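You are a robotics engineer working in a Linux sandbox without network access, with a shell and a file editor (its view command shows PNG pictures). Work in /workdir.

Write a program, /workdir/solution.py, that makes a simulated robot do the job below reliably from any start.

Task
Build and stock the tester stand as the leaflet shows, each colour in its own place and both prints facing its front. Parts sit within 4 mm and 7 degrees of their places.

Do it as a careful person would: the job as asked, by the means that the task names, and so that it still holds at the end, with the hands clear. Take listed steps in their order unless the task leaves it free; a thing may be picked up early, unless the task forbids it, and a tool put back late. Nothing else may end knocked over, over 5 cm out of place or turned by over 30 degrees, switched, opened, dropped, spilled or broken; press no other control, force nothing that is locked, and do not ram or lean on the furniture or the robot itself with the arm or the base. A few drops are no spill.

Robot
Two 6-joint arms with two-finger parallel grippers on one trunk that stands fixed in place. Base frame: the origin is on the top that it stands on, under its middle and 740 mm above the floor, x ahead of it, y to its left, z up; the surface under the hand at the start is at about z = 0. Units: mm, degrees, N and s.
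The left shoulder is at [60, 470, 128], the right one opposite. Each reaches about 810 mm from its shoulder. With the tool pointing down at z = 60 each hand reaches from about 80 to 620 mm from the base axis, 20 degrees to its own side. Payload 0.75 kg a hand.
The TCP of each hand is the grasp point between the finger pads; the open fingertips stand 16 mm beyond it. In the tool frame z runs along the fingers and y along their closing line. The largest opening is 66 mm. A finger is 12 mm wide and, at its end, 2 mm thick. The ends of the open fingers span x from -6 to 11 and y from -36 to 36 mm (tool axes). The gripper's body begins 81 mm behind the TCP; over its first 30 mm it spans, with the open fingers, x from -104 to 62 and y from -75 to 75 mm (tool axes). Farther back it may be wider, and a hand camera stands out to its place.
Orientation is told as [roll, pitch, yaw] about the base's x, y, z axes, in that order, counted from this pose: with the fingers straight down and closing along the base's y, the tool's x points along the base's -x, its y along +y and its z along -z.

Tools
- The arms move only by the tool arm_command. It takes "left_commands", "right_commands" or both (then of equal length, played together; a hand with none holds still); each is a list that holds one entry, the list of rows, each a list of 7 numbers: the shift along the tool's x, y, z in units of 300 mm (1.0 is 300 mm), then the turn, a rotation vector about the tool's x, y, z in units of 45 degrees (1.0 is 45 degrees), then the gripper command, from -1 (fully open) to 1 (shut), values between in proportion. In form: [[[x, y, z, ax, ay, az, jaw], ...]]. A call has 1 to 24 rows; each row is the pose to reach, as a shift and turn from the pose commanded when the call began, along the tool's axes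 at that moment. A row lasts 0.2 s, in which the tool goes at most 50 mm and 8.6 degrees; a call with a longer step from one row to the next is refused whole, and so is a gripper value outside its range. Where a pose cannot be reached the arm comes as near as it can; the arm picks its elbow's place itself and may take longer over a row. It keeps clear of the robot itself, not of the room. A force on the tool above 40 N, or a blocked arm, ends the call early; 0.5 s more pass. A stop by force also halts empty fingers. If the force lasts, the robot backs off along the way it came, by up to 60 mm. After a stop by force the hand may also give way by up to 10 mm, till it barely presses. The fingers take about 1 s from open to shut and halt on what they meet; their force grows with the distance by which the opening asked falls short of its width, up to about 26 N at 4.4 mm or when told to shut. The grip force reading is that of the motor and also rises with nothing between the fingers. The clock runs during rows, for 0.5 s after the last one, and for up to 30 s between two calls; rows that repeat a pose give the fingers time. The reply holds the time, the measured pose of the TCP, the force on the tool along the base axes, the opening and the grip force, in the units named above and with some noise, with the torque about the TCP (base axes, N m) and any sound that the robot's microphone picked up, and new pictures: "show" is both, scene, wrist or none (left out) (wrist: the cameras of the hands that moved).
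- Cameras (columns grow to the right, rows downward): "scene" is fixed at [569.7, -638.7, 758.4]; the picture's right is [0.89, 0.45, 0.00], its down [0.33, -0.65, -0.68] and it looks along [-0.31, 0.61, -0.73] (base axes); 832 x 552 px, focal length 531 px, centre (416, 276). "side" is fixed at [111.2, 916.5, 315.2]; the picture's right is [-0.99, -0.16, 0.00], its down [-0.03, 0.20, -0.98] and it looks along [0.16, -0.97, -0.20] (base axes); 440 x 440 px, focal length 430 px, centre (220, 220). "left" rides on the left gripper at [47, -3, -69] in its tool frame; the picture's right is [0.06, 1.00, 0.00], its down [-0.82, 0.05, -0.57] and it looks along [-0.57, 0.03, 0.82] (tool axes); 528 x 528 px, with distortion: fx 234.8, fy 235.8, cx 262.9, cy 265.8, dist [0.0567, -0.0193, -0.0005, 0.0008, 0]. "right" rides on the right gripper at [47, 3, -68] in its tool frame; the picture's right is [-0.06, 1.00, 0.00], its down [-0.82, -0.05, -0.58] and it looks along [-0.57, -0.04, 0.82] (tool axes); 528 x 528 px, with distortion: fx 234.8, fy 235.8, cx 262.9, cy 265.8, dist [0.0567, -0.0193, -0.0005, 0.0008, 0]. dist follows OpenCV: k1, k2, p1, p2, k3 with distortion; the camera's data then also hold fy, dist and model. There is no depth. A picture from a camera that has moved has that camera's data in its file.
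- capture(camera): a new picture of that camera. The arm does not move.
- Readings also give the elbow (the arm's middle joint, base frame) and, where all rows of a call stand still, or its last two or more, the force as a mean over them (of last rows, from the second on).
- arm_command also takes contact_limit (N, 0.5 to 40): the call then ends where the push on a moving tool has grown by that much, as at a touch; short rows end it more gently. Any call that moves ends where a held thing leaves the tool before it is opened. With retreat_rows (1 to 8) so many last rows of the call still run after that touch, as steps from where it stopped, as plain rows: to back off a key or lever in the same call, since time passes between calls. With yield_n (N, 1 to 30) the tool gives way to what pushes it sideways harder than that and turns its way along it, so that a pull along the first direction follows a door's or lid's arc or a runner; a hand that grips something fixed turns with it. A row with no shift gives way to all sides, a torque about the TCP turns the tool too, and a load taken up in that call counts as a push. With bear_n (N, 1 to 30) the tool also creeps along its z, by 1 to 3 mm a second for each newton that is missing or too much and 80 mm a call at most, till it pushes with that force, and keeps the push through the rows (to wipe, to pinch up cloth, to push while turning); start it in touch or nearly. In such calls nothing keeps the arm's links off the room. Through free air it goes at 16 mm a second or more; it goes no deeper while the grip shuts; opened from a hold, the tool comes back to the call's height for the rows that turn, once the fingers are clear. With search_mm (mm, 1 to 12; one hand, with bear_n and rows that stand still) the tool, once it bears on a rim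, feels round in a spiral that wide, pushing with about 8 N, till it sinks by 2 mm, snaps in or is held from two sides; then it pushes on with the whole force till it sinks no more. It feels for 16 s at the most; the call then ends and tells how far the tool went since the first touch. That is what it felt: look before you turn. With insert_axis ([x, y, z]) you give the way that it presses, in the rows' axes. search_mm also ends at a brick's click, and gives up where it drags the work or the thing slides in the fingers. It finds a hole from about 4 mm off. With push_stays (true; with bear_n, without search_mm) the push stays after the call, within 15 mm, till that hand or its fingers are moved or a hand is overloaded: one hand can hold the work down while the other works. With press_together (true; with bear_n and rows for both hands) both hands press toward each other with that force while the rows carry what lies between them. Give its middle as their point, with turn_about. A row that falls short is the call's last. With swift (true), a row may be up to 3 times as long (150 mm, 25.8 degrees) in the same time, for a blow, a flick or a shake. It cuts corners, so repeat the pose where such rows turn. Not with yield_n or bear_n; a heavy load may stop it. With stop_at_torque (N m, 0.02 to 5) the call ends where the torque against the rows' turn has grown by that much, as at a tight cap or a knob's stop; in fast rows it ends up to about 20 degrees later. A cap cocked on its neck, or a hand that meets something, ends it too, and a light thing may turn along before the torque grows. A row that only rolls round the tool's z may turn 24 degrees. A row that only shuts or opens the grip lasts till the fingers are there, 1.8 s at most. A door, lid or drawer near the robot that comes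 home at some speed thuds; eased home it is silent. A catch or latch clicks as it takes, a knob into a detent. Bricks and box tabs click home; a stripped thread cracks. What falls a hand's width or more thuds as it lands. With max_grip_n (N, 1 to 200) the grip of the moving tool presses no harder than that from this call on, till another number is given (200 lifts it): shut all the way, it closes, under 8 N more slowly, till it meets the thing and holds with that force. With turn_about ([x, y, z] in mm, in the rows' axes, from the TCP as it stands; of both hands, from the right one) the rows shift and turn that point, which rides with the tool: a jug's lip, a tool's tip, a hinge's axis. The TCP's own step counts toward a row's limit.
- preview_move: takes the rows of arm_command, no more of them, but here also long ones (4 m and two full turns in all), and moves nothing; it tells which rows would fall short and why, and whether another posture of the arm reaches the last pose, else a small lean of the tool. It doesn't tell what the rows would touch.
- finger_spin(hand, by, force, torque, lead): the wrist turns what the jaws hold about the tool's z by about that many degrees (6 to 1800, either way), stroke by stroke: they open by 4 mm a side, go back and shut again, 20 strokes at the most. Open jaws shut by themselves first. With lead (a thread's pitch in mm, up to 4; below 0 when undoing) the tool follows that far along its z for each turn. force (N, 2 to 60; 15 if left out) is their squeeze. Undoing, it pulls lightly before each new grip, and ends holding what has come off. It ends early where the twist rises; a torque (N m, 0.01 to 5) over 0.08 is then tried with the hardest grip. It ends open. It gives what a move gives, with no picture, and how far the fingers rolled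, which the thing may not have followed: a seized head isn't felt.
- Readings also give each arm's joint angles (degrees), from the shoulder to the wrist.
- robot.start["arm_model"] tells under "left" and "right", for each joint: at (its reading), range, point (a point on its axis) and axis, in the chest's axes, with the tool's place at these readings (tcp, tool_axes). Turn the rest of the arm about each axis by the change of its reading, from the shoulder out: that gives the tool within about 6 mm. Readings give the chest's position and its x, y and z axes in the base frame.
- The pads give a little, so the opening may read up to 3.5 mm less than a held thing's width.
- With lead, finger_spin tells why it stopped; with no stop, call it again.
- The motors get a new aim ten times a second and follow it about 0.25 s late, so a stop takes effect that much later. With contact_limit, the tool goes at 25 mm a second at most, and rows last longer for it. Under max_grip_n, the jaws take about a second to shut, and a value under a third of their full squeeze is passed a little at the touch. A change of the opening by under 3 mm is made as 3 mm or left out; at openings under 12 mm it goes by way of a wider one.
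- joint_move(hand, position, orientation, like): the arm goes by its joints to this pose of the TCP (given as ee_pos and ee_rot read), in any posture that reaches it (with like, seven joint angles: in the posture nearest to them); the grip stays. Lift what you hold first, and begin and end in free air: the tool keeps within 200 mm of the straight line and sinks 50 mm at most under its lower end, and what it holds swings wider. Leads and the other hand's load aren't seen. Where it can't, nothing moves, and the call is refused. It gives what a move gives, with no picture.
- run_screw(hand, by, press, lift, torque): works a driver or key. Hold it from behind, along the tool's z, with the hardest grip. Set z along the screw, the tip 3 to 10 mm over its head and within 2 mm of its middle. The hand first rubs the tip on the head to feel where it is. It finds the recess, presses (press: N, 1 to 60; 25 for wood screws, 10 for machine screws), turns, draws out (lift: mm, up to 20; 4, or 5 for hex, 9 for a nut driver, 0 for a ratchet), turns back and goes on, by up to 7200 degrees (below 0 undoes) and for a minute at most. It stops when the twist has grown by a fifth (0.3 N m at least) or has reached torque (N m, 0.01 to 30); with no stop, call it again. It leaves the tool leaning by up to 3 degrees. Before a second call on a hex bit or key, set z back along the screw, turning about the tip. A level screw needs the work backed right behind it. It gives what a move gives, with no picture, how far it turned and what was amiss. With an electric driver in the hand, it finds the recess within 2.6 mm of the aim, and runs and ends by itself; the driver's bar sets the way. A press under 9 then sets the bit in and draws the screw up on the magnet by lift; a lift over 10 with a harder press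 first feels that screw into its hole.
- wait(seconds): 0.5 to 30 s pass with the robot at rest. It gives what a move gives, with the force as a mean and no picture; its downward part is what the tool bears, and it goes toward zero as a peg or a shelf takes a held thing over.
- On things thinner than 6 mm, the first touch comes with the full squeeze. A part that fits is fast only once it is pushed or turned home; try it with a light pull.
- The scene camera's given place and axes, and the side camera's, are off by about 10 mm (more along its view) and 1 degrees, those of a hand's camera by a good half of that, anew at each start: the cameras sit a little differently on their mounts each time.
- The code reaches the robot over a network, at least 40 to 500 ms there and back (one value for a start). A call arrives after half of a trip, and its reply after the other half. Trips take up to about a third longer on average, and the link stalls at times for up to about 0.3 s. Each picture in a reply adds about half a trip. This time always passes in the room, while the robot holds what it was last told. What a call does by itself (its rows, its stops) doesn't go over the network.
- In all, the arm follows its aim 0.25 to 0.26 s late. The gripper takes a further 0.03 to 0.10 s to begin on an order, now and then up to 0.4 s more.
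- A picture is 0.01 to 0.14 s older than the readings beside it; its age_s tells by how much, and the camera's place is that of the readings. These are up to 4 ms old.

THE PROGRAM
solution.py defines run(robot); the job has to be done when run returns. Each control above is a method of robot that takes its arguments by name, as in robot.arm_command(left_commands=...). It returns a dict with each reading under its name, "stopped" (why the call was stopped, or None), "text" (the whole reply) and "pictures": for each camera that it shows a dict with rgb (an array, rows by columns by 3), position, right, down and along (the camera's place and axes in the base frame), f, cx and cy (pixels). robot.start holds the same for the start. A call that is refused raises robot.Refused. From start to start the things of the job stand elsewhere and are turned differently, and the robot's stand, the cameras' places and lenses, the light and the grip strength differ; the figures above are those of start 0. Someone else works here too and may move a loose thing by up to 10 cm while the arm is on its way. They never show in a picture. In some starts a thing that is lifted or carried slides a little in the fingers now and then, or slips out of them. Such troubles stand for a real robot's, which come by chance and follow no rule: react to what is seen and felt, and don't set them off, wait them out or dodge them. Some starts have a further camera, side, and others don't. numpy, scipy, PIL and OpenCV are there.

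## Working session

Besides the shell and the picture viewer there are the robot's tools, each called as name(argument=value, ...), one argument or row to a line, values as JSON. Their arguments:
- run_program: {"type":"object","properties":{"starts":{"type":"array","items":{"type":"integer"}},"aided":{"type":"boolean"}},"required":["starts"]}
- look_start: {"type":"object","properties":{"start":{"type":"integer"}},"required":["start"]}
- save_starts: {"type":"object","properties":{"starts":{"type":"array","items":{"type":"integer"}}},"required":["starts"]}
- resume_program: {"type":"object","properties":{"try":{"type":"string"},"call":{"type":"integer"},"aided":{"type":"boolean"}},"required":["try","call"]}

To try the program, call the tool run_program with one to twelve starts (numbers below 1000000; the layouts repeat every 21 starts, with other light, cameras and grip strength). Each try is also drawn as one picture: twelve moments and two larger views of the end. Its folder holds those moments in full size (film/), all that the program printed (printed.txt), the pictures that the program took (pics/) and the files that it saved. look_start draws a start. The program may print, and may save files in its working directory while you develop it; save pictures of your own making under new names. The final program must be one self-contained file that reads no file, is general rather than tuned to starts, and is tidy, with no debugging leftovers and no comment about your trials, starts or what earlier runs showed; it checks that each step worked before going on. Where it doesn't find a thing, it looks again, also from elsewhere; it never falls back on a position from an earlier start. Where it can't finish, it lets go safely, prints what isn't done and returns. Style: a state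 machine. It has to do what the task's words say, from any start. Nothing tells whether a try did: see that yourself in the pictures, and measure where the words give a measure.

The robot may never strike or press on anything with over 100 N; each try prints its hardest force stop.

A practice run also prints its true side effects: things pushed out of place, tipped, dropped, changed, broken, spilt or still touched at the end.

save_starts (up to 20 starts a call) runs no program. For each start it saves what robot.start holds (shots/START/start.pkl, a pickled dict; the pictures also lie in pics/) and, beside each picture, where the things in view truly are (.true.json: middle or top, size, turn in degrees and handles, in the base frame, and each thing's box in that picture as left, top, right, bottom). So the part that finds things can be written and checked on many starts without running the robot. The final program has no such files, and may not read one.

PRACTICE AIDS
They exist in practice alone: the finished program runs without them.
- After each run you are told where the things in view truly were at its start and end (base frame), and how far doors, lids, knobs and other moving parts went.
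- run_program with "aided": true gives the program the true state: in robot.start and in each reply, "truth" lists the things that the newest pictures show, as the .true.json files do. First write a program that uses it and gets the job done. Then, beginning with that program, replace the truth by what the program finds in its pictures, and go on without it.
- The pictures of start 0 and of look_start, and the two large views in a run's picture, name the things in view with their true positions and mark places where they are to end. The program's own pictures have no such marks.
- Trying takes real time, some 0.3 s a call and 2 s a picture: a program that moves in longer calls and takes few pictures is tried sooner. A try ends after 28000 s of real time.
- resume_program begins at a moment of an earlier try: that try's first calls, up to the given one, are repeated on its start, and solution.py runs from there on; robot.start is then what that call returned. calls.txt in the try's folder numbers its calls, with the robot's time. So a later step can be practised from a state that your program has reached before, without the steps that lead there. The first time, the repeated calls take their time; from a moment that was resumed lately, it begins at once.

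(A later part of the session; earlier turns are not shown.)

```bash
cd /workdir && cat dev/src/90_job.py 2>/dev/null || ls dev/src
```

```text
# ---------------------------------------------------------------- the job

class State(enum.Enum):
    CALIBRATE = enum.auto()
    READ_LEAFLET = enum.auto()
    SURVEY = enum.auto()
    CHOOSE = enum.auto()
    SEARCH = enum.auto()
    APPROACH = enum.auto()
    GRASP = enum.auto()
    CARRY = enum.auto()
    FIND_STAND = enum.auto()
    ALIGN = enum.auto()
    INSERT = enum.auto()
    RELEASE = enum.auto()
    VERIFY = enum.auto()
    RECOVER = enum.auto()
    PUT_ASIDE = enum.auto()
    INSPECT = enum.auto()
    FINISH = enum.auto()
    END = enum.auto()


SURVEY_SPOTS = dict(right=[(400, -130), (440, -270), (420, -420), (280, -400), (260, -250), (240, -90), (80, -110), (60, -270)],
                    left=[(70, 130), (210, 230), (340, 230), (400, 90)])
SEARCH_OFFSETS = ((0, 0), (-170, 0), (0, -170), (0, 170), (170, 0))
ALL_ROUND = np.array([0, 180, 90, 270, 45, 225, 135, 315])
# Where a part is aimed, from the middle of its opening, in each further attempt to put it in.
AIM_OFFSETS = ((0, 0), (0, 0), (3.5, 0), (-3.5, 0), (0, 3), (0, -3))
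MOST_SETBACKS = 10


def area_around(point, radius):
    return tuple((max(low, middle - radius), min(high, middle + radius)) for (low, high), middle in zip(TABLE, point))


class Job:
    """The state machine: each state has a method of its name, which returns the next state."""

    def __init__(self, robot):
        self.robot, self.cell = robot, Cell(robot)
        self.views = []
        self.part = self.transfer = None
        self.is_grip_sure = True
        self.setbacks = self.rounds = self.insertions = 0
        self.goal = self.mouth = None

    def run(self):
        state = State.CALIBRATE
        while state is not State.END:
            try:
                state = getattr(self, state.name.lower())()
            except (Setback, self.robot.Refused) as setback:
                print("%s: %s" % (state.name.lower().replace("_", " "), setback))
                state = self.after_setback(state)

    def after_setback(self, state):
        counter = self.part or self
        counter.setbacks += 1
        if counter.setbacks > MOST_SETBACKS:
            return State.FINISH
        return State.RECOVER if self.part else state

    # ------------------------------------------------------------ getting to know the scene

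    def calibrate(self):
        for arm in self.cell.arms:
            arm.take_control()
        self.cell.find_mounts()
        self.views = self.cell.calibrate()
        return State.READ_LEAFLET

    def read_leaflet(self):
        """Finds the leaflet and reads from it which colour goes where."""
        cell = self.cell
        for x, y in ((500, -120), (500, -240), (500, 0), (470, 120), (470, -60), (530, -180)):
            arm = cell.arms[y < 60]
            cell.park(cell.other(arm))
            view = cell.view_of(arm, (x, y, 50), (280, 320), attitudes((-20, 0, 20), (-25, -10)))
            match = view and find_leaflet(view)
            if match and match.clarity > 0.6:
                lipsticks = read_colours(view, match.place, LIPSTICK_X, ROW_Y, LIPSTICK_TINTS)
                pots = read_colours(view, match.place, POT_X, POT_Y, POT_TINTS)
                if lipsticks and pots:
                    cell.fixtures["leaflet"] = [solid.at(levelled(match.place)) for solid in LEAFLET_SOLIDS]
                    cell.parts = kit(lipsticks, pots)
                    self.views.append(view)
                    return State.SURVEY
        raise Setback("the leaflet is not to be read")

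    def survey(self):
        """Looks over the table, from other sides in each further round, till all parts are found."""
        cell = self.cell
        yaw = (0, 50, -50, 100, -100)[self.rounds % 5]
        self.rounds += 1
        for arm in reversed(cell.arms):
            cell.park(cell.other(arm))
            for spot in SURVEY_SPOTS[arm.name]:
                for steps in ((0,), (-12, 0, 12), (-25, 0, 25)):
                    view = cell.view_of(arm, (*spot, 0), (330,), attitudes(yaw + 1.5 * np.array(steps), steps, steps))
                    if view:
                        self.views.append(view)
                        break
        self.locate_parts()
        missing = [part.name for part in cell.parts if part.place is None]
        if missing:
            self.views = self.views[-30:]
            raise Setback("not found yet: " + ", ".join(missing))
        del cell.fixtures["unseen parts"]
        self.views = []
        self.order_panels()
        return State.CHOOSE

    def locate_parts(self):
        """Looks in the views so far for the parts whose places are not known yet."""
        cell, views = self.cell, self.views
        parts = [part for part in cell.parts if part.place is None]
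        if any(part.name in RACK_PLACES for part in parts):
            self.locate_rack([part for part in parts if part.name in RACK_PLACES])
        for part in parts:
            if part.kind is DECK:
                part.place = find_deck(views, cell.occluders(), TABLE)
                if part.place is not None:
                    cell.fixtures["rest"] = [solid.at(part.place) for solid in REST_SOLIDS]
        # The beige lipstick looks much like the table, so it is looked for when the others no longer mislead.
        for part in sorted(parts, key=lambda part: (part.kind is LIPSTICK, part.colour == "beige")):
            if part.kind in (POT, LIPSTICK):
                part.place = (find_pot if part.kind is POT else find_lipstick)(views, part, cell.occluders(), TABLE)

    def locate_rack(self, parts):
        cell = self.cell
        rack = find_rack(self.views, cell.occluders())
        if rack is not None:
            cell.fixtures["rack"] = [RACK_BLOCK.at(rack)]
            for part in parts:
                part.place = rack @ RACK_PLACES[part.name]
            for part in parts:
                if isinstance(part.kind, Card):
                    part.place = with_print_in_front(self.views, part, cell.occluders((part,)))
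                part.home = part.place

    def order_panels(self):
        """The seat that is harder to reach is filled first, so that the other can serve as a halfway stop."""
        cell = self.cell
        first, second = cell.parts[:2]
        costs = [best_transfer(cell, first, first.place, cell.plinth @ part.seat).cost for part in (first, second)]
        if costs[1] > costs[0]:
            first.seat, second.seat = second.seat, first.seat

    # ------------------------------------------------------------ taking a part

    def choose(self):
        """Takes on the leaflet's next step and plans how to do it."""
        self.transfer = None
        self.part = next((part for part in self.cell.parts if not part.is_seated), None)
        if self.part is None:
            return State.INSPECT
        if self.part.place is None:
            return State.SEARCH
        transfer = plan_transfer(self.cell, self.part)
        if transfer.arm is None:
            self.lose_track()
            raise Setback("no grip takes the %s to its seat" % self.part.name)
        self.transfer, self.insertions = transfer, 0
        return State.APPROACH

    def lose_track(self, point=None):
        part = self.part
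        part.last_seen = (part.solids()[0].place[:3, 3] if point is None else point) * [1, 1, 0]
        part.place = part.socket = None

    def search(self):
        """Looks for a part that is not where it was: first near there, then farther off."""
        cell, part = self.cell, self.part
        size = part.kind.solids[0].half.max()
        cell.fixtures["unseen parts"] = [UNSEEN_PARTS[0], block(300, 300, 0, 2 * min(size, 85), *part.last_seen[:2])]
        yaws = ALL_ROUND + 37 * part.setbacks
        middle = part.solids(cell.plinth @ part.seat)[0].place[:3, 3]
        if norm(middle[:2] - part.last_seen[:2]) < 20:
            self.read_seat(cell.views_around(middle, 4, np.array([220, 280]) + size / 2, yaws, (-40, -25)), part.seat)
        for offset in SEARCH_OFFSETS:
            if part.place is None:
                part.place = self.look_around(part.last_seen + (*offset, 0), size, yaws)
        if part.place is None:
            raise Setback("the %s is not to be found" % part.name)
        del cell.fixtures["unseen parts"]
        return State.CHOOSE

    def look_around(self, spot, size, yaws):
        """The place of the lost part if it is near this spot. One that has fallen is looked at again from right above."""
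        cell, part = self.cell, self.part
        for _ in range(2):
            views = cell.views_around(spot, 4, np.array([240, 300]) + size / 2, yaws, (-10, 5))
            place = find_lost(views, part, cell.occluders((part,)), area_around(spot, 130 + size))
            if place is None or place[2, 2] > 0.999 or norm(part.solids(place)[0].place[:2, 3] - spot[:2]) < 50:
                break
            spot = part.solids(place)[0].place[:3, 3]
        return place

    def approach(self):
        """Brings the open fingers round the part, aiming anew by a picture at each stage."""
        cell, part = self.cell, self.part
        arm, hold, grip = self.transfer.arm, self.transfer.hold, self.transfer.grip
        cell.park(cell.other(arm))
        arm.opening = hold.taking
        cell.travel(arm, arm.joints(ready_pose(part.place, grip)))
        self.sight_part(3.0, (10, 7, 5, 3, 2, 2))
        for backing in (36 if part.kind is PANEL else 26, 5 if hold.is_shallow else 0):
            goal = part.place @ grip @ shift(z=-backing)
            arm.glide(goal)
            arm.settle(goal, PINCH, (1.2, 1.2, 2), 1.0, 5)
            moved_by = self.sight_part(1.0, (5, 3, 2, 2))
        if moved_by > 1.5:
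            arm.settle(part.place @ grip @ shift(z=-backing), PINCH, (1.2, 1.2, 2), 1.0, 5)
        if hold.is_shallow:
            arm.touch_down(part.place @ grip)
        return State.GRASP

    def sight_part(self, slack, reaches):
        """Checks in a new picture that the part is still there, and corrects its place. Returns by how much."""
        part, arm = self.part, self.transfer.arm
        view = arm.look()
        covariance = leeway(view.camera, part.place, slack, slack, (0.5, 0.2))
        if is_in_stand(self.cell, part.place):
            covariance += spread(0, (slack / 2, slack / 4, 0))
        # A part that lies may mirror the lamps, and then shows other contrasts than it does upright.
        models = [part.edges] + [lambda eye: without_contrast(part.edges(eye))] * bool(part.place[2, 2] < 0.8)
        for model in models:
            match = match_edges(view, view.camera, model, part.place, covariance, reaches, self.cell.obstacles(arm, (part,)))
            if match.clarity > CLEAR - 0.04:
                break
        else:
            self.lose_track()
            raise Setback("the %s is not where it was" % part.name)
        before, pinched = part.place, apply(self.transfer.grip, PINCH)
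        part.place = levelled(match.place @ inv(before)) @ before
        part.place[:2, 3] += (apply(match.place, pinched) - apply(part.place, pinched))[:2]
        return norm(part.place[:2, 3] - before[:2, 3])

    def grasp(self):
        part, arm, grip = self.part, self.transfer.arm, self.transfer.grip
        arm.set_opening(0, 7)
        if abs(arm.gap + 1.2 - self.transfer.hold.width) > 2.2:
            self.lose_track()
            raise Setback("the fingers have not closed on the %s" % part.name)
        # The pads centre the part between them, but do not shift it along their faces.
        miss = untwist(inv(part.place @ grip @ shift(*PINCH)) @ arm.tool() @ shift(*PINCH)) * [1, 0, 1, 0, 1, 0]
        arm.held, arm.width = part, self.transfer.hold.width
        arm.grip = grip @ shift(*PINCH) @ twist(miss) @ shift(*-PINCH)
        part.socket = None
        self.is_grip_sure = (part.place[2, 2] > 0.999 or isinstance(part.kind, Card)) and not self.transfer.hold.is_shallow
        arm.glide(shift(z=lift_for(self.cell, part, part.place)) @ arm.tool(), is_free=False)
        return State.CARRY

    # ------------------------------------------------------------ putting it in

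    def carry(self):
        cell, transfer, arm = self.cell, self.transfer, self.transfer.arm
        self.goal = self.mouth = transfer.goal if transfer.socket is None else cell.plinth @ transfer.socket
        cell.travel(arm, arm.joints(hover_pose(self.part.kind, self.goal, arm.grip)))
        return State.INSERT if transfer.socket is None else State.ALIGN

    def find_stand(self):
        """Looks for the plinth where it has been moved to."""
        cell, arm = self.cell, self.transfer.arm
        cell.fixtures["unseen parts"] = [block(500, 500, 0, 145 if self.part.kind is STRIP else 95).at(cell.plinth)]
        cell.park(arm)
        views = cell.views_around(cell.plinth[:3, 3], 3, (310, 360), ALL_ROUND + 37 * self.part.setbacks)
        hidden = [solid for part in cell.parts if part.socket is None and part is not arm.held for solid in part.solids()]
        place = find_stand(views, cell.stand_edges, hidden, area_around(cell.plinth[:3, 3], 300))
        del cell.fixtures["unseen parts"]
        if place is None:
            raise Setback("the plinth is not to be found")
        cell.move_plinth(place)
        cell.park(cell.other(arm))
        part, transfer = self.part, self.transfer
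        sockets = [transfer.socket @ turn(z=angle) for angle in part.kind.symmetries]
        costs = [leaving_costs(cell, arm, part, cell.plinth @ socket, arm.grip[None], transfer.hold)[0] for socket in sockets]
        transfer.socket = sockets[np.argmin(costs)]
        return State.PUT_ASIDE if min(costs) > 20 and part.kind in (POT, LIPSTICK) else State.CARRY

    def align(self):
        """Brings the part just above its opening, aiming anew by a picture at each stage."""
        cell, part, arm = self.cell, self.part, self.transfer.arm
        for is_first in (True, False):
            view = arm.look()
            self.correct_grip(view)
            part.place = arm.held_place()
            plinth = cell.track_plinth(view)
            if plinth is None:
                part.setbacks += 1
                return State.FIND_STAND if part.setbacks <= MOST_SETBACKS else State.FINISH
            offset = shift(*AIM_OFFSETS[self.insertions % len(AIM_OFFSETS)])
            self.goal = plinth @ self.transfer.socket @ offset
            self.mouth = self.through_deck(view, plinth) @ offset if part.kind is LIPSTICK else self.goal
            foot = inv(arm.grip)[:3, 3]
            if isinstance(part.kind, Card):
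                self.mouth, foot = card_pose(arm, self.goal, -4.5), leading_corner(arm)[1]
            hover = arm.tool(arm.raised_by_shoulder(arm.joints(shift(z=part.kind.depth - 1) @ self.mouth @ arm.grip), foot, 8))
            if is_first:
                arm.glide(shift(z=8) @ hover)
                arm.glide(hover)
                arm.settle(hover, foot, (1.5, 1.5, 2), 0.8, 4)
            elif arm.settle(hover, foot, part.kind.tolerance, 0.45, 10, self.goal) > 6:
                raise Setback("the %s does not come to rest over its seat" % part.name)
        return State.INSERT

    def correct_grip(self, view):
        """Takes over what the picture shows of how the part sits between the pads."""
        arm = self.transfer.arm
        if self.is_grip_sure:
            arm.grip = slid_grip(view, arm, self.insertions > 0)
        else:
            arm.grip = measured_grip(view, arm)

    def through_deck(self, view, plinth):
        """The goal as the deck's hole has it; the deck has some play on its tabs."""
        deck = next(part for part in self.cell.parts if part.kind is DECK)
        match = match_edges(view, view.camera, deck.edges, plinth @ deck.socket, spread((1.0, 0.7, 0.5), (0.5, 0.3, 0.4)),
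                            (6, 4, 3, 2, 2), [solid for part in self.cell.parts if part is not deck for solid in part.solids()])
        place = match.place if match.clarity > CLEAR else plinth @ deck.socket
        nominal = min((deck.seat @ turn(z=angle) for angle in DECK.symmetries), key=lambda seat: abs(seat - deck.socket).sum())
        return place @ inv(nominal) @ self.transfer.socket

    def insert(self):
        part, arm = self.part, self.transfer.arm
        if self.transfer.socket is None:
            self.correct_grip(arm.look())
            set_down(arm, self.goal @ arm.grip)
            return State.RELEASE
        self.insertions += 1
        left = sink(arm, self.goal, self.mouth)
        if left > part.kind.shortfall:
            raise Setback("the %s has stopped %.0f mm above its seat" % (part.name, left))
        return State.RELEASE

    def release(self):
        part, arm = self.part, self.transfer.arm
        arm.relax()
        part.place = self.goal.copy()
        if self.transfer.socket is None:
            part.place[:2, 3] = arm.held_place()[:2, 3]
        arm.held = None
        arm.set_opening(self.transfer.hold.leaving, 6)
        arm.glide(arm.tool() @ shift(z=-STAND_OFF), is_free=False)
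        return State.CHOOSE if self.transfer.socket is None else State.VERIFY

    def verify(self):
        self.check_seat(self.transfer.arm, self.transfer.socket)
        return State.CHOOSE

    def check_seat(self, arm, socket):
        """Makes sure by pictures that the part sits in its socket."""
        cell, part = self.cell, self.part
        self.transfer = None
        if not self.read_seat(itertools.chain(cell.side_views(arm, part, 3), cell.side_views(cell.other(arm), part, 2)), socket):
            self.lose_track()
            raise Setback("the %s is not to be seen in its seat" % part.name)
        if part.socket is None:
            raise Setback("the %s does not sit right" % part.name)

    def read_seat(self, views, socket):
        """Notes whether the views show the part in this socket, or else where near it. Returns whether they show it."""
        cell, part = self.cell, self.part
        matches = []
        for match in filter(None, (seat_match(cell, view, part, socket) for view in views)):
            matches.append(match)
            if sits_right(match):
                part.socket = socket @ levelled(match.place)
                part.place = cell.plinth @ part.socket
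                return True
            if len(matches) > 2:
                break
        if matches:
            part.socket, part.place = None, cell.plinth @ socket @ max(matches, key=lambda match: match.clarity).place
        return bool(matches)

    # ------------------------------------------------------------ setbacks and the end

    def recover(self):
        """Gets the hand clear, and goes on from where things really are."""
        part = self.part
        if self.transfer is None:
            return State.CHOOSE
        arm = self.transfer.arm
        if arm.holds():
            arm.relax()
            top = self.goal[2, 3] + part.kind.depth + 20 if self.goal is not None else 0
            arm.glide(shift(z=np.clip(top - arm.held_place()[2, 3], 5, 80)) @ arm.tool(), is_free=False)
            return State.PUT_ASIDE if part.kind in (POT, LIPSTICK) and part.setbacks % 4 == 0 else State.CARRY
        if arm.held is not None:
            # It has dropped out a moment before the arm could stop, so a little way back toward where it came from.
            before, now = (part.solids(place)[0].place[:3, 3] for place in (part.place, arm.held_place()))
            arm.held = None
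            self.lose_track(now + (before - now) * min(1, 60 / (norm(before - now) + 1e-9)))
        arm.set_opening(self.transfer.hold.leaving)
        backed = arm.tool() @ shift(z=-STAND_OFF)
        arm.glide(backed if arm.reaches(backed) else shift(z=30) @ arm.tool(), is_free=False)
        return State.CHOOSE

    def put_aside(self):
        """Leaves the part on the table, to take it up afresh."""
        leave_on_table(self.cell, self.transfer.arm)
        return State.CHOOSE

    def inspect(self):
        """Looks the whole stand over, in case a later step has disturbed an earlier one."""
        cell = self.cell
        views = cell.views_around(apply(cell.plinth, (0, 0, 50)), 2, (260, 310), yaw_of(cell.plinth) + np.array([60, 120, 90, 20, 160]), (-40, -25))
        for part in cell.parts:
            if not any(sits_right(seat_match(cell, view, part, part.socket)) for view in views):
                self.part = part
                self.check_seat(min(cell.arms, key=lambda arm: norm(arm.chain.shoulder - part.place[:3, 3])), part.socket)
        return State.FINISH

    def finish(self):
        """Sets down what is still held, takes the hands away and tells what is not done."""
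        cell = self.cell
        for arm in cell.arms:
            for step in (leave_on_table, Cell.park):
                try:
                    step(cell, arm)
                except (Setback, self.robot.Refused) as setback:
                    print("finish: %s" % setback)
        undone = [part.name for part in cell.parts if not part.is_seated] if cell.parts else ["the whole stand"]
        print("Not done: %s." % ", ".join(undone) if undone else "The tester stand is built and stocked.")
        return State.END


def run(robot):
    Job(robot).run()
```

```bash
cd /workdir && cat dev/src/80_transfer.py* dev/src/70_cell.py*
```

```text
# ---------------------------------------------------------------- choosing a grip

STAND_OFF = 45.0


def is_in_stand(cell, place):
    return PLINTH_BLOCK.at(cell.plinth).distance(place[:3, 3] * [1, 1, 0]) <= 0


def lift_for(cell, part, place):
    """How far the part has to be lifted straight up before it is free."""
    return max(28.0, part.seat[2, 3] + part.kind.depth + 12 - place[2, 3] if is_in_stand(cell, place) else 0)


def station_costs(cell, arm, part, place, grips, opening, rise, backing):
    """For each of these grips of the part at this place: how awkward it is, infinite where it can't be had."""
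    tools, skin = place @ grips, hand_skin(opening)
    stations = np.array([tools, shift(z=rise) @ place @ part.kind.entering(grips) @ grips, shift(z=-4) @ tools, tools @ shift(z=-backing)])
    costs = np.full(len(tools), np.inf)
    usable = arm.reaches(stations.reshape(-1, 4, 4)).reshape(4, -1).all(0)
    if usable.any():
        q = arm.joints(stations[:, usable].reshape(-1, 4, 4)).reshape(4, -1, 6)
        room = np.min([arm_clearance(arm, angles, skin, cell.obstacles(None, (part,))) for angles in q[[0, 3]]]
                      + [clearance(tools[usable], skin[skin[:, 2] < -55], part.solids(place))], 0)
        q = q / DEG
        excess = [45 - q[..., 2].min(0), 35 - q[..., 4].min(0), abs(q[0, :, 5]) - 150, 3 * (q[0, :, 1] - 61), 6 * (5 - room)]
        costs[usable] = np.where(room > -0.6, ((np.maximum(0, excess) / 12) ** 2).sum(0) + (q[0, :, 3] / 45) ** 2, np.inf)
    return costs


def leaving_costs(cell, arm, part, goal, grips, hold):
    return station_costs(cell, arm, part, goal, grips, hold.leaving, part.kind.depth + 12, 20)


class Transfer:
    """One trip of a part: how awkward it is, the arm, its hold and grip, and the goal; its socket if that is in the stand."""

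    def __init__(self, cost=np.inf, arm=None, hold=None, grip=None, goal=None, socket=None):
        self.cost, self.arm, self.hold, self.grip, self.goal, self.socket = cost, arm, hold, grip, goal, socket


def ready_pose(place, grip):
    return place @ grip @ shift(z=-STAND_OFF - 10)


def hover_pose(kind, goal, grip):
    return shift(z=kind.depth + 24) @ goal @ grip


def has_way(cell, part, start, transfer):
    """Whether the arm finds a free way to the part at the start, and with it from there to the goal."""
    arm, hold, grip, solids = transfer.arm, transfer.hold, transfer.grip, cell.obstacles(None, (part,))
    coming = np.array([arm.q, arm.joints(ready_pose(start, grip))])
    going = arm.joints(np.array([shift(z=lift_for(cell, part, start)) @ start @ grip, hover_pose(part.kind, transfer.goal, grip)]))
    return bool(plan_path(arm, going, loaded_skin(part.kind, hold.width, grip), solids, 6)
                and plan_path(arm, coming, hand_skin(hold.taking), solids + part.solids(start), 6))


def best_transfer(cell, part, start, goal):
    """The least awkward way to take the part from the start to the goal."""
    kind, best = part.kind, Transfer()
    for hold, arm in itertools.product(kind.holds, cell.arms):
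        if hold.costs.min() > best.cost:
            continue
        taking = station_costs(cell, arm, part, start, hold.grips, hold.taking, lift_for(cell, part, start), STAND_OFF)
        if np.isfinite(taking).any():
            leaving = leaving_costs(cell, arm, part, goal, hold.grips, hold)
            costs = hold.costs + taking + np.array([leaving[hold.turned(angle)] for angle in kind.symmetries])
            for turning, grip in zip(*np.unravel_index(np.argsort(costs, None)[:12:4], costs.shape)):
                if costs[turning, grip] < best.cost:
                    turned = goal @ turn(z=kind.symmetries[turning])
                    socket = inv(cell.plinth) @ turned if is_in_stand(cell, goal) else None
                    transfer = Transfer(costs[turning, grip], arm, hold, hold.grips[grip], turned, socket)
                    transfer.cost += 0 if has_way(cell, part, start, transfer) else 30
                    best = transfer if transfer.cost < best.cost else best
    return best


def free_spots(cell, part, near):
    """Places on the table with room all round for the part, or else the roomiest ones; the nearest first."""
    points = ground_grid((80, 441), (-340, 301), 10, 40).reshape(-1, 3)
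    room = np.min([solid.distance(points) for solid in cell.occluders((part,))], 0)
    points = points[room >= min(45 + norm(part.kind.solids[0].half[:2]), np.sort(room)[-8])]
    return [planar(*point[:2]) for point in sorted(points, key=lambda point: norm(point - near))]


def halfway_stops(cell, part):
    """Halfway stops where the part can be left, to be taken up again with another grip or by the other hand.

    Each comes with the goal that follows it and with what the detour costs.
    """
    seat, spots = cell.plinth @ part.seat, free_spots(cell, part, (part.place[:3, 3] + cell.plinth[:3, 3]) / 2)
    slots = [cell.plinth @ other.seat for other in cell.parts
             if other.kind is part.kind is PANEL and other is not part and other.socket is None and part.socket is None]
    for stop in spots[:24:2] if part.kind in (POT, LIPSTICK) else slots:
        yield stop, seat, 6
    if part.place[2, 2] < 0.8 and part.kind in (PANEL, LIPSTICK, POT):
        body = part.kind.solids[0]
        flat = turn(y=90) if part.kind is POT else flattened(part, part.place)
        flat = shift(*body.half[0] * UP - (flat @ body.place)[:3, 3]) @ flat
        for spot, yaw in itertools.product(spots[:15:3], range(0, 360, 45)):
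            for goal in [seat] + slots if part.kind is PANEL else [spot]:
                yield spot @ turn(z=yaw) @ flat, goal, 6 if goal is seat else 20


def plan_transfer(cell, part):
    """The next trip of the part: to its seat, or to a halfway stop if that is much handier."""
    best = best_transfer(cell, part, part.place, cell.plinth @ part.seat)
    # A lipstick or a pot that lies is better stood up first, since the hand that has picked it up sees little of the stand.
    least = best.cost + 30 * (part.kind in (LIPSTICK, POT) and part.place[2, 2] < 0.5)
    for stop, goal, penalty in halfway_stops(cell, part) if least > 14 else ():
        first = best_transfer(cell, part, part.place, stop) if penalty < least else Transfer()
        if first.cost + penalty < least:
            cost = first.cost + penalty + best_transfer(cell, part, first.goal, goal).cost
            if cost < least:
                best, least = first, cost
    return best


# ---------------------------------------------------------------- putting a part in

def slid_grip(view, arm, has_touched):
    """The grip after what the picture shows of how the part has slid, or pivoted, between the pads."""
    match = find_in_hand(view, arm, has_touched)
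    if match.clarity < CLEAR:
        return arm.grip
    change = untwist(arm.grip @ match.place)
    is_plain = norm(change[3:]) > 3 * DEG or (has_touched and norm(change[:2]) > 2.5)
    shares = np.full(6, 1.0 if is_plain else arm.held.kind.sway(apply(arm.grip, CAMERA)))
    shares[2] = abs(change[2]) > 2.5
    return inv(twist(shares * change)) @ arm.grip


def measured_grip(view, arm):
    """The grip on a part that was taken up from where it had fallen, and may sit between the pads in any way."""
    mount, pads = arm.mount(), arm.grip @ shift(*PINCH)
    covariance = moved(spread((3, 0.3, 3), (2, 6, 2)), pads) + moved(spread(0.15, 0.1), arm.grip @ mount)
    steps = list(itertools.product((0, -5, 5), (0, -5, 5), (0, -10, 10)))
    matches = [match_edges(view, mount, arm.held.edges, inv(pads @ shift(x, 0, z) @ turn(y=pivot) @ shift(*-PINCH)), covariance, (6, 4, 3, 2))
               for x, z, pivot in steps]
    best = max(zip(matches, steps), key=lambda pair: pair[0].clarity - 0.002 * norm(pair[1]))[0]
    return inv(best.place) if best.clarity > CLEAR else arm.grip


def set_down(arm, goal):
    """Lowers the hand from above this pose till the held part, or a fingertip beside it, bears on the table."""
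    goal = shift(z=max(0, 1 - apply(goal, hand_skin(arm.width)[:, :3])[:, 2].min())) @ goal
    arm.glide(shift(z=8) @ goal)
    arm.settle(shift(z=8) @ goal, PINCH, (3, 3, 2), 1.0, 3)
    arm.touch_down(goal)


def leave_on_table(cell, arm):
    """Leaves a part that the hand still holds on a free spot of the table."""
    if not arm.holds():
        arm.held = None
        return
    part, tool = arm.held, arm.tool()
    points = apply(arm.held_place(), part.kind.skin)
    foot = np.r_[points[:, :2].mean(0), points[:, 2].min()]
    hovers = cell.free(arm, np.array([shift(*spot[:3, 3] - foot + 25 * UP) @ tool for spot in free_spots(cell, part, foot)]), 5)
    if len(hovers):
        cell.travel(arm, arm.joints(hovers[0]))
        set_down(arm, shift(z=-25) @ hovers[0])
    place, arm.held = arm.held_place(), None
    part.place = levelled(place) if place[2, 2] > 0.99 else place
    arm.set_opening(min(arm.width + 10, Arm.OPEN))
    arm.glide(arm.tool() @ shift(z=-STAND_OFF), is_free=False)


def leading_corner(arm):
    """The end at which a held card goes in first, and that corner of it in the tool's frame."""
    side = 1 if arm.grip[0, 3] > 0 else -1
    return side, apply(inv(arm.grip), (side * arm.held.kind.solids[0].half[0], 0, 0))


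def card_pose(arm, goal, overshoot, rise=Card.RISE):
    """The held card's pose with its leading corner so far beyond its place and its other end so much higher."""
    side = leading_corner(arm)[0]
    return goal @ shift(x=side * overshoot) @ arm.held.kind.cocked(side, rise)


def hook_in(arm, goal, mouth):
    """Dips a corner of the held card into its slot, draws it against the slot's end and levels the card there."""
    corner, level = leading_corner(arm)[1], arm.held.kind.depth - 7

    def left():
        return apply(inv(goal) @ arm.tool(), corner)[2] - level

    arm.lower_by_shoulder(corner, left())
    for sway in (1.5, 2.5, 3.5):
        if left() > 3.5:
            wiggle = np.array([shift(z=level - 1) @ mouth @ shift(y=y) @ arm.grip for y in (sway, -sway, 0)])
            arm.follow(arm.joints(wiggle), rest=2, is_free=False)
    if left() > 3.5:
        raise Setback("the %s has not found its slot" % arm.held.name)
    for overshoot, rise in ((3.0, Card.RISE), (2.0, 0)):
        arm.glide(shift(z=level) @ card_pose(arm, goal, overshoot, rise) @ arm.grip, 2, rest=2, is_free=False)


def sink(arm, goal, mouth):
    """Pushes the held part gently down into its place. Returns how far it has stayed above the bottom.

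    The goal is its pose at the bottom; the mouth is the same pose as the opening at the top has it.
    """
    kind = arm.held.kind
    reach = max(kind.solids[0].half[:2])

    def offset():
        return untwist(inv(goal) @ arm.held_place())

    if isinstance(kind, Card):
        hook_in(arm, goal, mouth)
        mouth = card_pose(arm, goal, 2.0, 0)
    else:
        arm.lower_by_shoulder(inv(arm.grip)[:3, 3], offset()[2] - max(kind.depth - 6.5, 0))
    stalls, before = 0, np.inf
    for _ in range(30):
        left = offset()[2]
        stalls = stalls + 1 if before - left < 1.5 else 0
        has_entered, before = left < kind.depth - 3.5, left
        if stalls > (0 if left < 2.2 else 4 if has_entered else 3):
            break
        line = twist(np.clip((left - 5) / (kind.depth - 5), 0, 1) * untwist(inv(goal) @ mouth))
        if has_entered and stalls:
            line = shift(*np.clip(0.5 * (offset()[:2] - line[:2, 3]), -1, 1)) @ line
        push = min(9, max(5, left + 3.5)) + 1.5 * stalls if has_entered else 6
        target = shift(z=left - push) @ goal @ line
        if stalls:
            radius = 0.5 + 0.5 * stalls
            swing = 0 if kind is POT else min(radius / reach / DEG, 1.5)
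            wiggle = [planar(radius * np.cos(angle), radius * np.sin(angle), swing * np.sin(1.5 * angle))
                      for angle in np.arange(1, 7) * np.pi / 3 + stalls]
            arm.follow(arm.joints(target @ np.array(wiggle + [np.eye(4)]) @ arm.grip), rest=1, is_free=False)
        else:
            arm.glide(target @ arm.grip, 5, rest=1, is_free=False)
    return offset()[2]


def find_seated(view, part, place, occluders):
    """Fits a part that should sit at this place, but may have stayed above it, wholly or with one end."""
    matches = [match_edges(view, view.camera, part.edges, place @ offset, covariance, (5, 3, 2, 2), occluders)
               for offset, covariance in part.kind.seatings()]
    return max(matches, key=lambda match: match.clarity - 0.008 * abs(match.place[2, 3] - place[2, 3]))


def shows_cap(view, lipstick, place, occluders):
    """Whether the lipstick's colour shows there, since the deck's holes and its neighbours have edges much like its own."""
    tints, valid = view.tints_at(apply(place, block(12, 12, 54, 71).surface(3)), occluders)
    references = np.array([LIPSTICK_TINTS[lipstick.colour], DECK_TINT, PAPER_TINT, SHADE_TINT])
    return (tint_distance(tints[valid, None], references).argmin(1) == 0).sum() > 0.15 * valid.sum()


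def seat_match(cell, view, part, socket):
    """The part's pose in the socket's frame as the view shows it; None if it does not show it clearly."""
    plinth = cell.track_plinth(view)
    if plinth is None or not part.kind.is_telling(apply(inv(plinth @ socket), view.camera[:3, 3])):
        return None
    occluders = cell.occluders((part,), with_plinth=False) + [PLINTH_BLOCK.at(plinth @ shift(z=-3))]
    match = find_seated(view, part, plinth @ socket, occluders)
    if match.clarity < CLEAR or match.count < 16 or (part.kind is LIPSTICK and not shows_cap(view, part, match.place, occluders)):
        return None
    match.place = inv(plinth @ socket) @ match.place
    return match


def sits_right(match):
    miss = np.full(6, np.inf) if match is None else untwist(match.place)
    return norm(miss[:2]) < 3.5 and abs(miss[2]) < 3.2 and norm(miss[3:]) < 5.5 * DEG


# ---------------------------------------------------------------- the two arms in their room

POST = [block(90, 90, 0, 700, is_round=True), block(130, 130, 0, 60, is_round=True)]
BEYOND = [block(500, 400, 0, 145, 400, 660)]
# Until the parts and the leaflet have been found, the arms keep clear of all the room where they might be.
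UNSEEN_PARTS = [block(700, 1300, 0, 80, 300), block(330, 700, 0, 145, 300, 440)]
UNSEEN_LEAFLET = [solid.at(planar(425, y, 0)) for solid in LEAFLET_SOLIDS for y in (-140, 280, 700)]


class Cell:
    """Both arms, what stands around them, and safe travel among it."""

    def __init__(self, robot):
        self.robot = robot
        self.arms = [Arm(robot, "left"), Arm(robot, "right")]
        bases = [block(230, 230, 0, 70, *arm.chain.shoulder[:2], is_round=True) for arm in self.arms]
        self.fixtures = {"robot": POST + bases, "beyond": BEYOND, "unseen parts": UNSEEN_PARTS, "leaflet": UNSEEN_LEAFLET}
        self.plinth = None
        self.parts = []

    def other(self, arm):
        return self.arms[arm is self.arms[0]]

    def obstacles(self, arm, ignored=(), with_plinth=True):
        """What this arm has to keep clear of; without an arm, all but the robot."""
        solids = [solid for group in self.fixtures.values() for solid in group]
        if arm is not None:
            solids += arm_solids(self.other(arm))
            ignored = (*ignored, arm.held)
        if self.plinth is not None and with_plinth:
            solids.append(PLINTH_BLOCK.at(self.plinth))
        return solids + [solid for part in self.parts if part not in ignored for solid in part.solids()]

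    def occluders(self, ignored=(), with_plinth=True):
        """The solids that are known to stand in the way of a view."""
        unseen = self.fixtures.get("unseen parts", []) + UNSEEN_LEAFLET
        return [solid for solid in self.obstacles(None, ignored, with_plinth) if solid not in unseen]

    def skin(self, arm):
        return hand_skin(arm.opening) if arm.held is None else loaded_skin(arm.held.kind, arm.width, arm.grip)

    def travel(self, arm, goal):
        """Takes the arm through free air to these joint readings."""
        ends, skin, solids = np.array([arm.q, goal]), self.skin(arm), self.obstacles(arm)
        path = plan_path(arm, ends, skin, solids, 12) or plan_path(arm, ends, skin, solids, 3)
        if path is None:
            raise Setback("no free way for the %s arm" % arm.name)
        arm.follow(path)

    def park(self, arm):
        goal = arm.joints(pose(TOOL_DOWN, arm.chain.shoulder * [0, 0.92, 0] + [280, 0, 230]))
        if abs(goal - arm.q)[:3].max() > 3 * DEG:
            self.travel(arm, goal)

    def free(self, arm, tools, room=15.0):
        """Those of the tool poses that the arm reaches with room to spare."""
        tools = tools[arm.reaches(tools)]
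        if not len(tools):
            return tools
        return tools[arm_clearance(arm, arm.joints(tools), self.skin(arm), self.obstacles(arm)) >= room]

    def nearest(self, arm, tools):
        """The joint readings of the tool pose that takes the least travel and the least bent wrist."""
        q = arm.joints(tools)
        return q[(abs(q - arm.q) @ [2, 2, 2, 1, 1, 0.4] + abs(q[:, 3])).argmin()]

    def find_mounts(self):
        for arm in self.arms:
            mount = find_mount(View(self.robot.start["pictures"][arm.name], arm))
            for x in (260, 200, 320):
                if mount is None:
                    self.travel(arm, arm.joints(pose(TOOL_DOWN, (x, arm.chain.shoulder[1] * 0.6, 230))))
                    mount = find_mount(arm.look())
            if mount is None:
                raise Setback("the %s camera does not show the fingers" % arm.name)
            arm.rough_mount = mount

    def first_sight_of_plinth(self, arm):
        known = [] if self.plinth is None else [self.plinth[:2, 3]]
        for x, y in known + [(250, 20), (150, 20), (340, 20), (250, 120), (250, -80), (150, 120), (150, -80)]:
            tools = self.free(arm, viewpoints(arm, (x, y, 0), (340,), attitudes((-30, 0, 30), (0,), (-20, -10, 0, 10, 20))))
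            if len(tools):
                self.travel(arm, self.nearest(arm, tools))
                view = arm.look()
                match = find_plinth(view)
                if match:
                    return view, match
        raise Setback("the plinth is not to be seen")

    def calibrate(self):
        """Learns where each hand truly is by looking at the plinth from many postures. Returns the views."""
        sightings = []
        for arm in self.arms:
            self.park(self.other(arm))
            view, match = self.first_sight_of_plinth(arm)
            sightings.append((view, inv(view.camera) @ match.place, match.covariance))
            self.plinth, misses = calibrate(self.arms, sightings, levelled(match.place))
            tools = self.free(arm, viewpoints(arm, self.plinth[:3, 3], (215, 270), attitudes(
                range(-180, 180, 20), (-30, -15, 0, 15, 30), (-25, 0, 25))), 22)
            for goal in sorted(informative(arm, tools, 8), key=lambda q: q[5]):
                self.travel(arm, goal)
                view = arm.look()
                match = find_plinth(view)
                if match:
                    sightings.append((view, inv(view.camera) @ match.place, match.covariance))
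                    self.plinth, misses = calibrate(self.arms, sightings, self.plinth)
            if sum(sighting[0].arm is arm and miss < 4 for sighting, miss in zip(sightings, misses)) < 5:
                raise Setback("too few clear views of the plinth from the %s hand" % arm.name)
        return [sighting[0] for sighting in sightings]

    def widen_view(self, arm):
        """Has the empty fingers open with the next move, if there is room for that."""
        if arm_clearance(arm, arm.q[None], hand_skin(Arm.OPEN), self.occluders())[0] > 3:
            arm.opening = Arm.OPEN

    def view_of(self, arm, target, distances, orientations, room=15.0):
        """A picture of the target from the handiest of these viewpoints, or None if none is to be had."""
        tools = self.free(arm, viewpoints(arm, target, distances, orientations), room)
        if not len(tools):
            return None
        self.travel(arm, self.nearest(arm, tools))
        return arm.look()

    def views_around(self, target, count, distances, yaws, tilts=(-20, 0, 20)):
        """Pictures of the target from so many of these sides, taken by whichever empty hand gets there."""
        views = []
        for yaw in yaws:
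            orientations = attitudes((yaw - 20, yaw, yaw + 20), tilts, (-15, 0, 15))
            for arm in sorted(self.arms, key=lambda arm: norm(arm.chain.shoulder - target)):
                if len(views) < count and arm.held is None and arm.reaches(viewpoints(arm, target, distances, orientations)).any():
                    self.park(self.other(arm))
                    self.widen_view(arm)
                    view = self.view_of(arm, target, distances, orientations)
                    if view:
                        views.append(view)
                        break
        return views

    def side_views(self, arm, part, count):
        """Yields pictures of the part from aslant, where heights show; each from another side, the clearest side first."""
        self.park(self.other(arm))
        self.widen_view(arm)
        body = part.solids()[0]
        distances = np.array([190, 240]) + max(0, 2.5 * body.half[2] - 95)
        tools = self.free(arm, viewpoints(arm, body.place[:3, 3], distances, attitudes(range(-180, 180, 30), (-45, -30, -10))))
        if len(tools):
            q, occluders, cameras = arm.joints(tools), self.occluders((part,)), tools @ arm.mount()
            sights = body.local(cameras[:, :3, 3])
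            seen = np.array([len(visible_edges(part.edges, camera, part.place, occluders)) for camera in cameras])
            broadside = abs(sights[:, :2]) @ body.half[1::-1] / norm(sights) / norm(body.half[:2])
            merits = seen / max(seen.max(), 1) + np.minimum(broadside, 0.65) - 0.06 * abs(q - arm.q).sum(1)
            merits[~part.kind.is_telling(sights)] = -np.inf
            for _ in range(count):
                if merits.max() > -np.inf:
                    best = merits.argmax()
                    merits[norm(tools[:, :3, 0] - tools[best, :3, 0]) < 0.6] = -np.inf
                    self.travel(arm, q[best])
                    yield arm.look()

    def stand_edges(self, eye):
        members = [(part, part.socket) for part in self.parts if part.socket is not None]
        return group_edges(eye, plinth_edges(eye), members, (DECK, POT))

    def move_plinth(self, place):
        self.plinth = levelled(place)
        for part in self.parts:
            if part.socket is not None:
                part.place = self.plinth @ part.socket

    def track_plinth(self, view):
        """The plinth's pose as this view has it, small errors of the arm included; None if it is not where it was."""
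        occluders = [solid.at(part.place) for part in self.parts if part.socket is None and part.place is not None
                     for solid in part.kind.blinds]
        for mm, degrees, reaches in ((2, 0.5, (8, 5, 3, 2, 2)), (8, 3, (24, 16, 10, 6, 3, 2))):
            match = match_edges(view, view.camera, self.stand_edges, self.plinth,
                                leeway(view.camera, self.plinth, mm, degrees, (1, 0.3)), reaches, occluders)
            if match.clarity > CLEAR or match.count < 20:
                if match.count > 70:
                    self.move_plinth(match.place)
                return match.place
        return None
```

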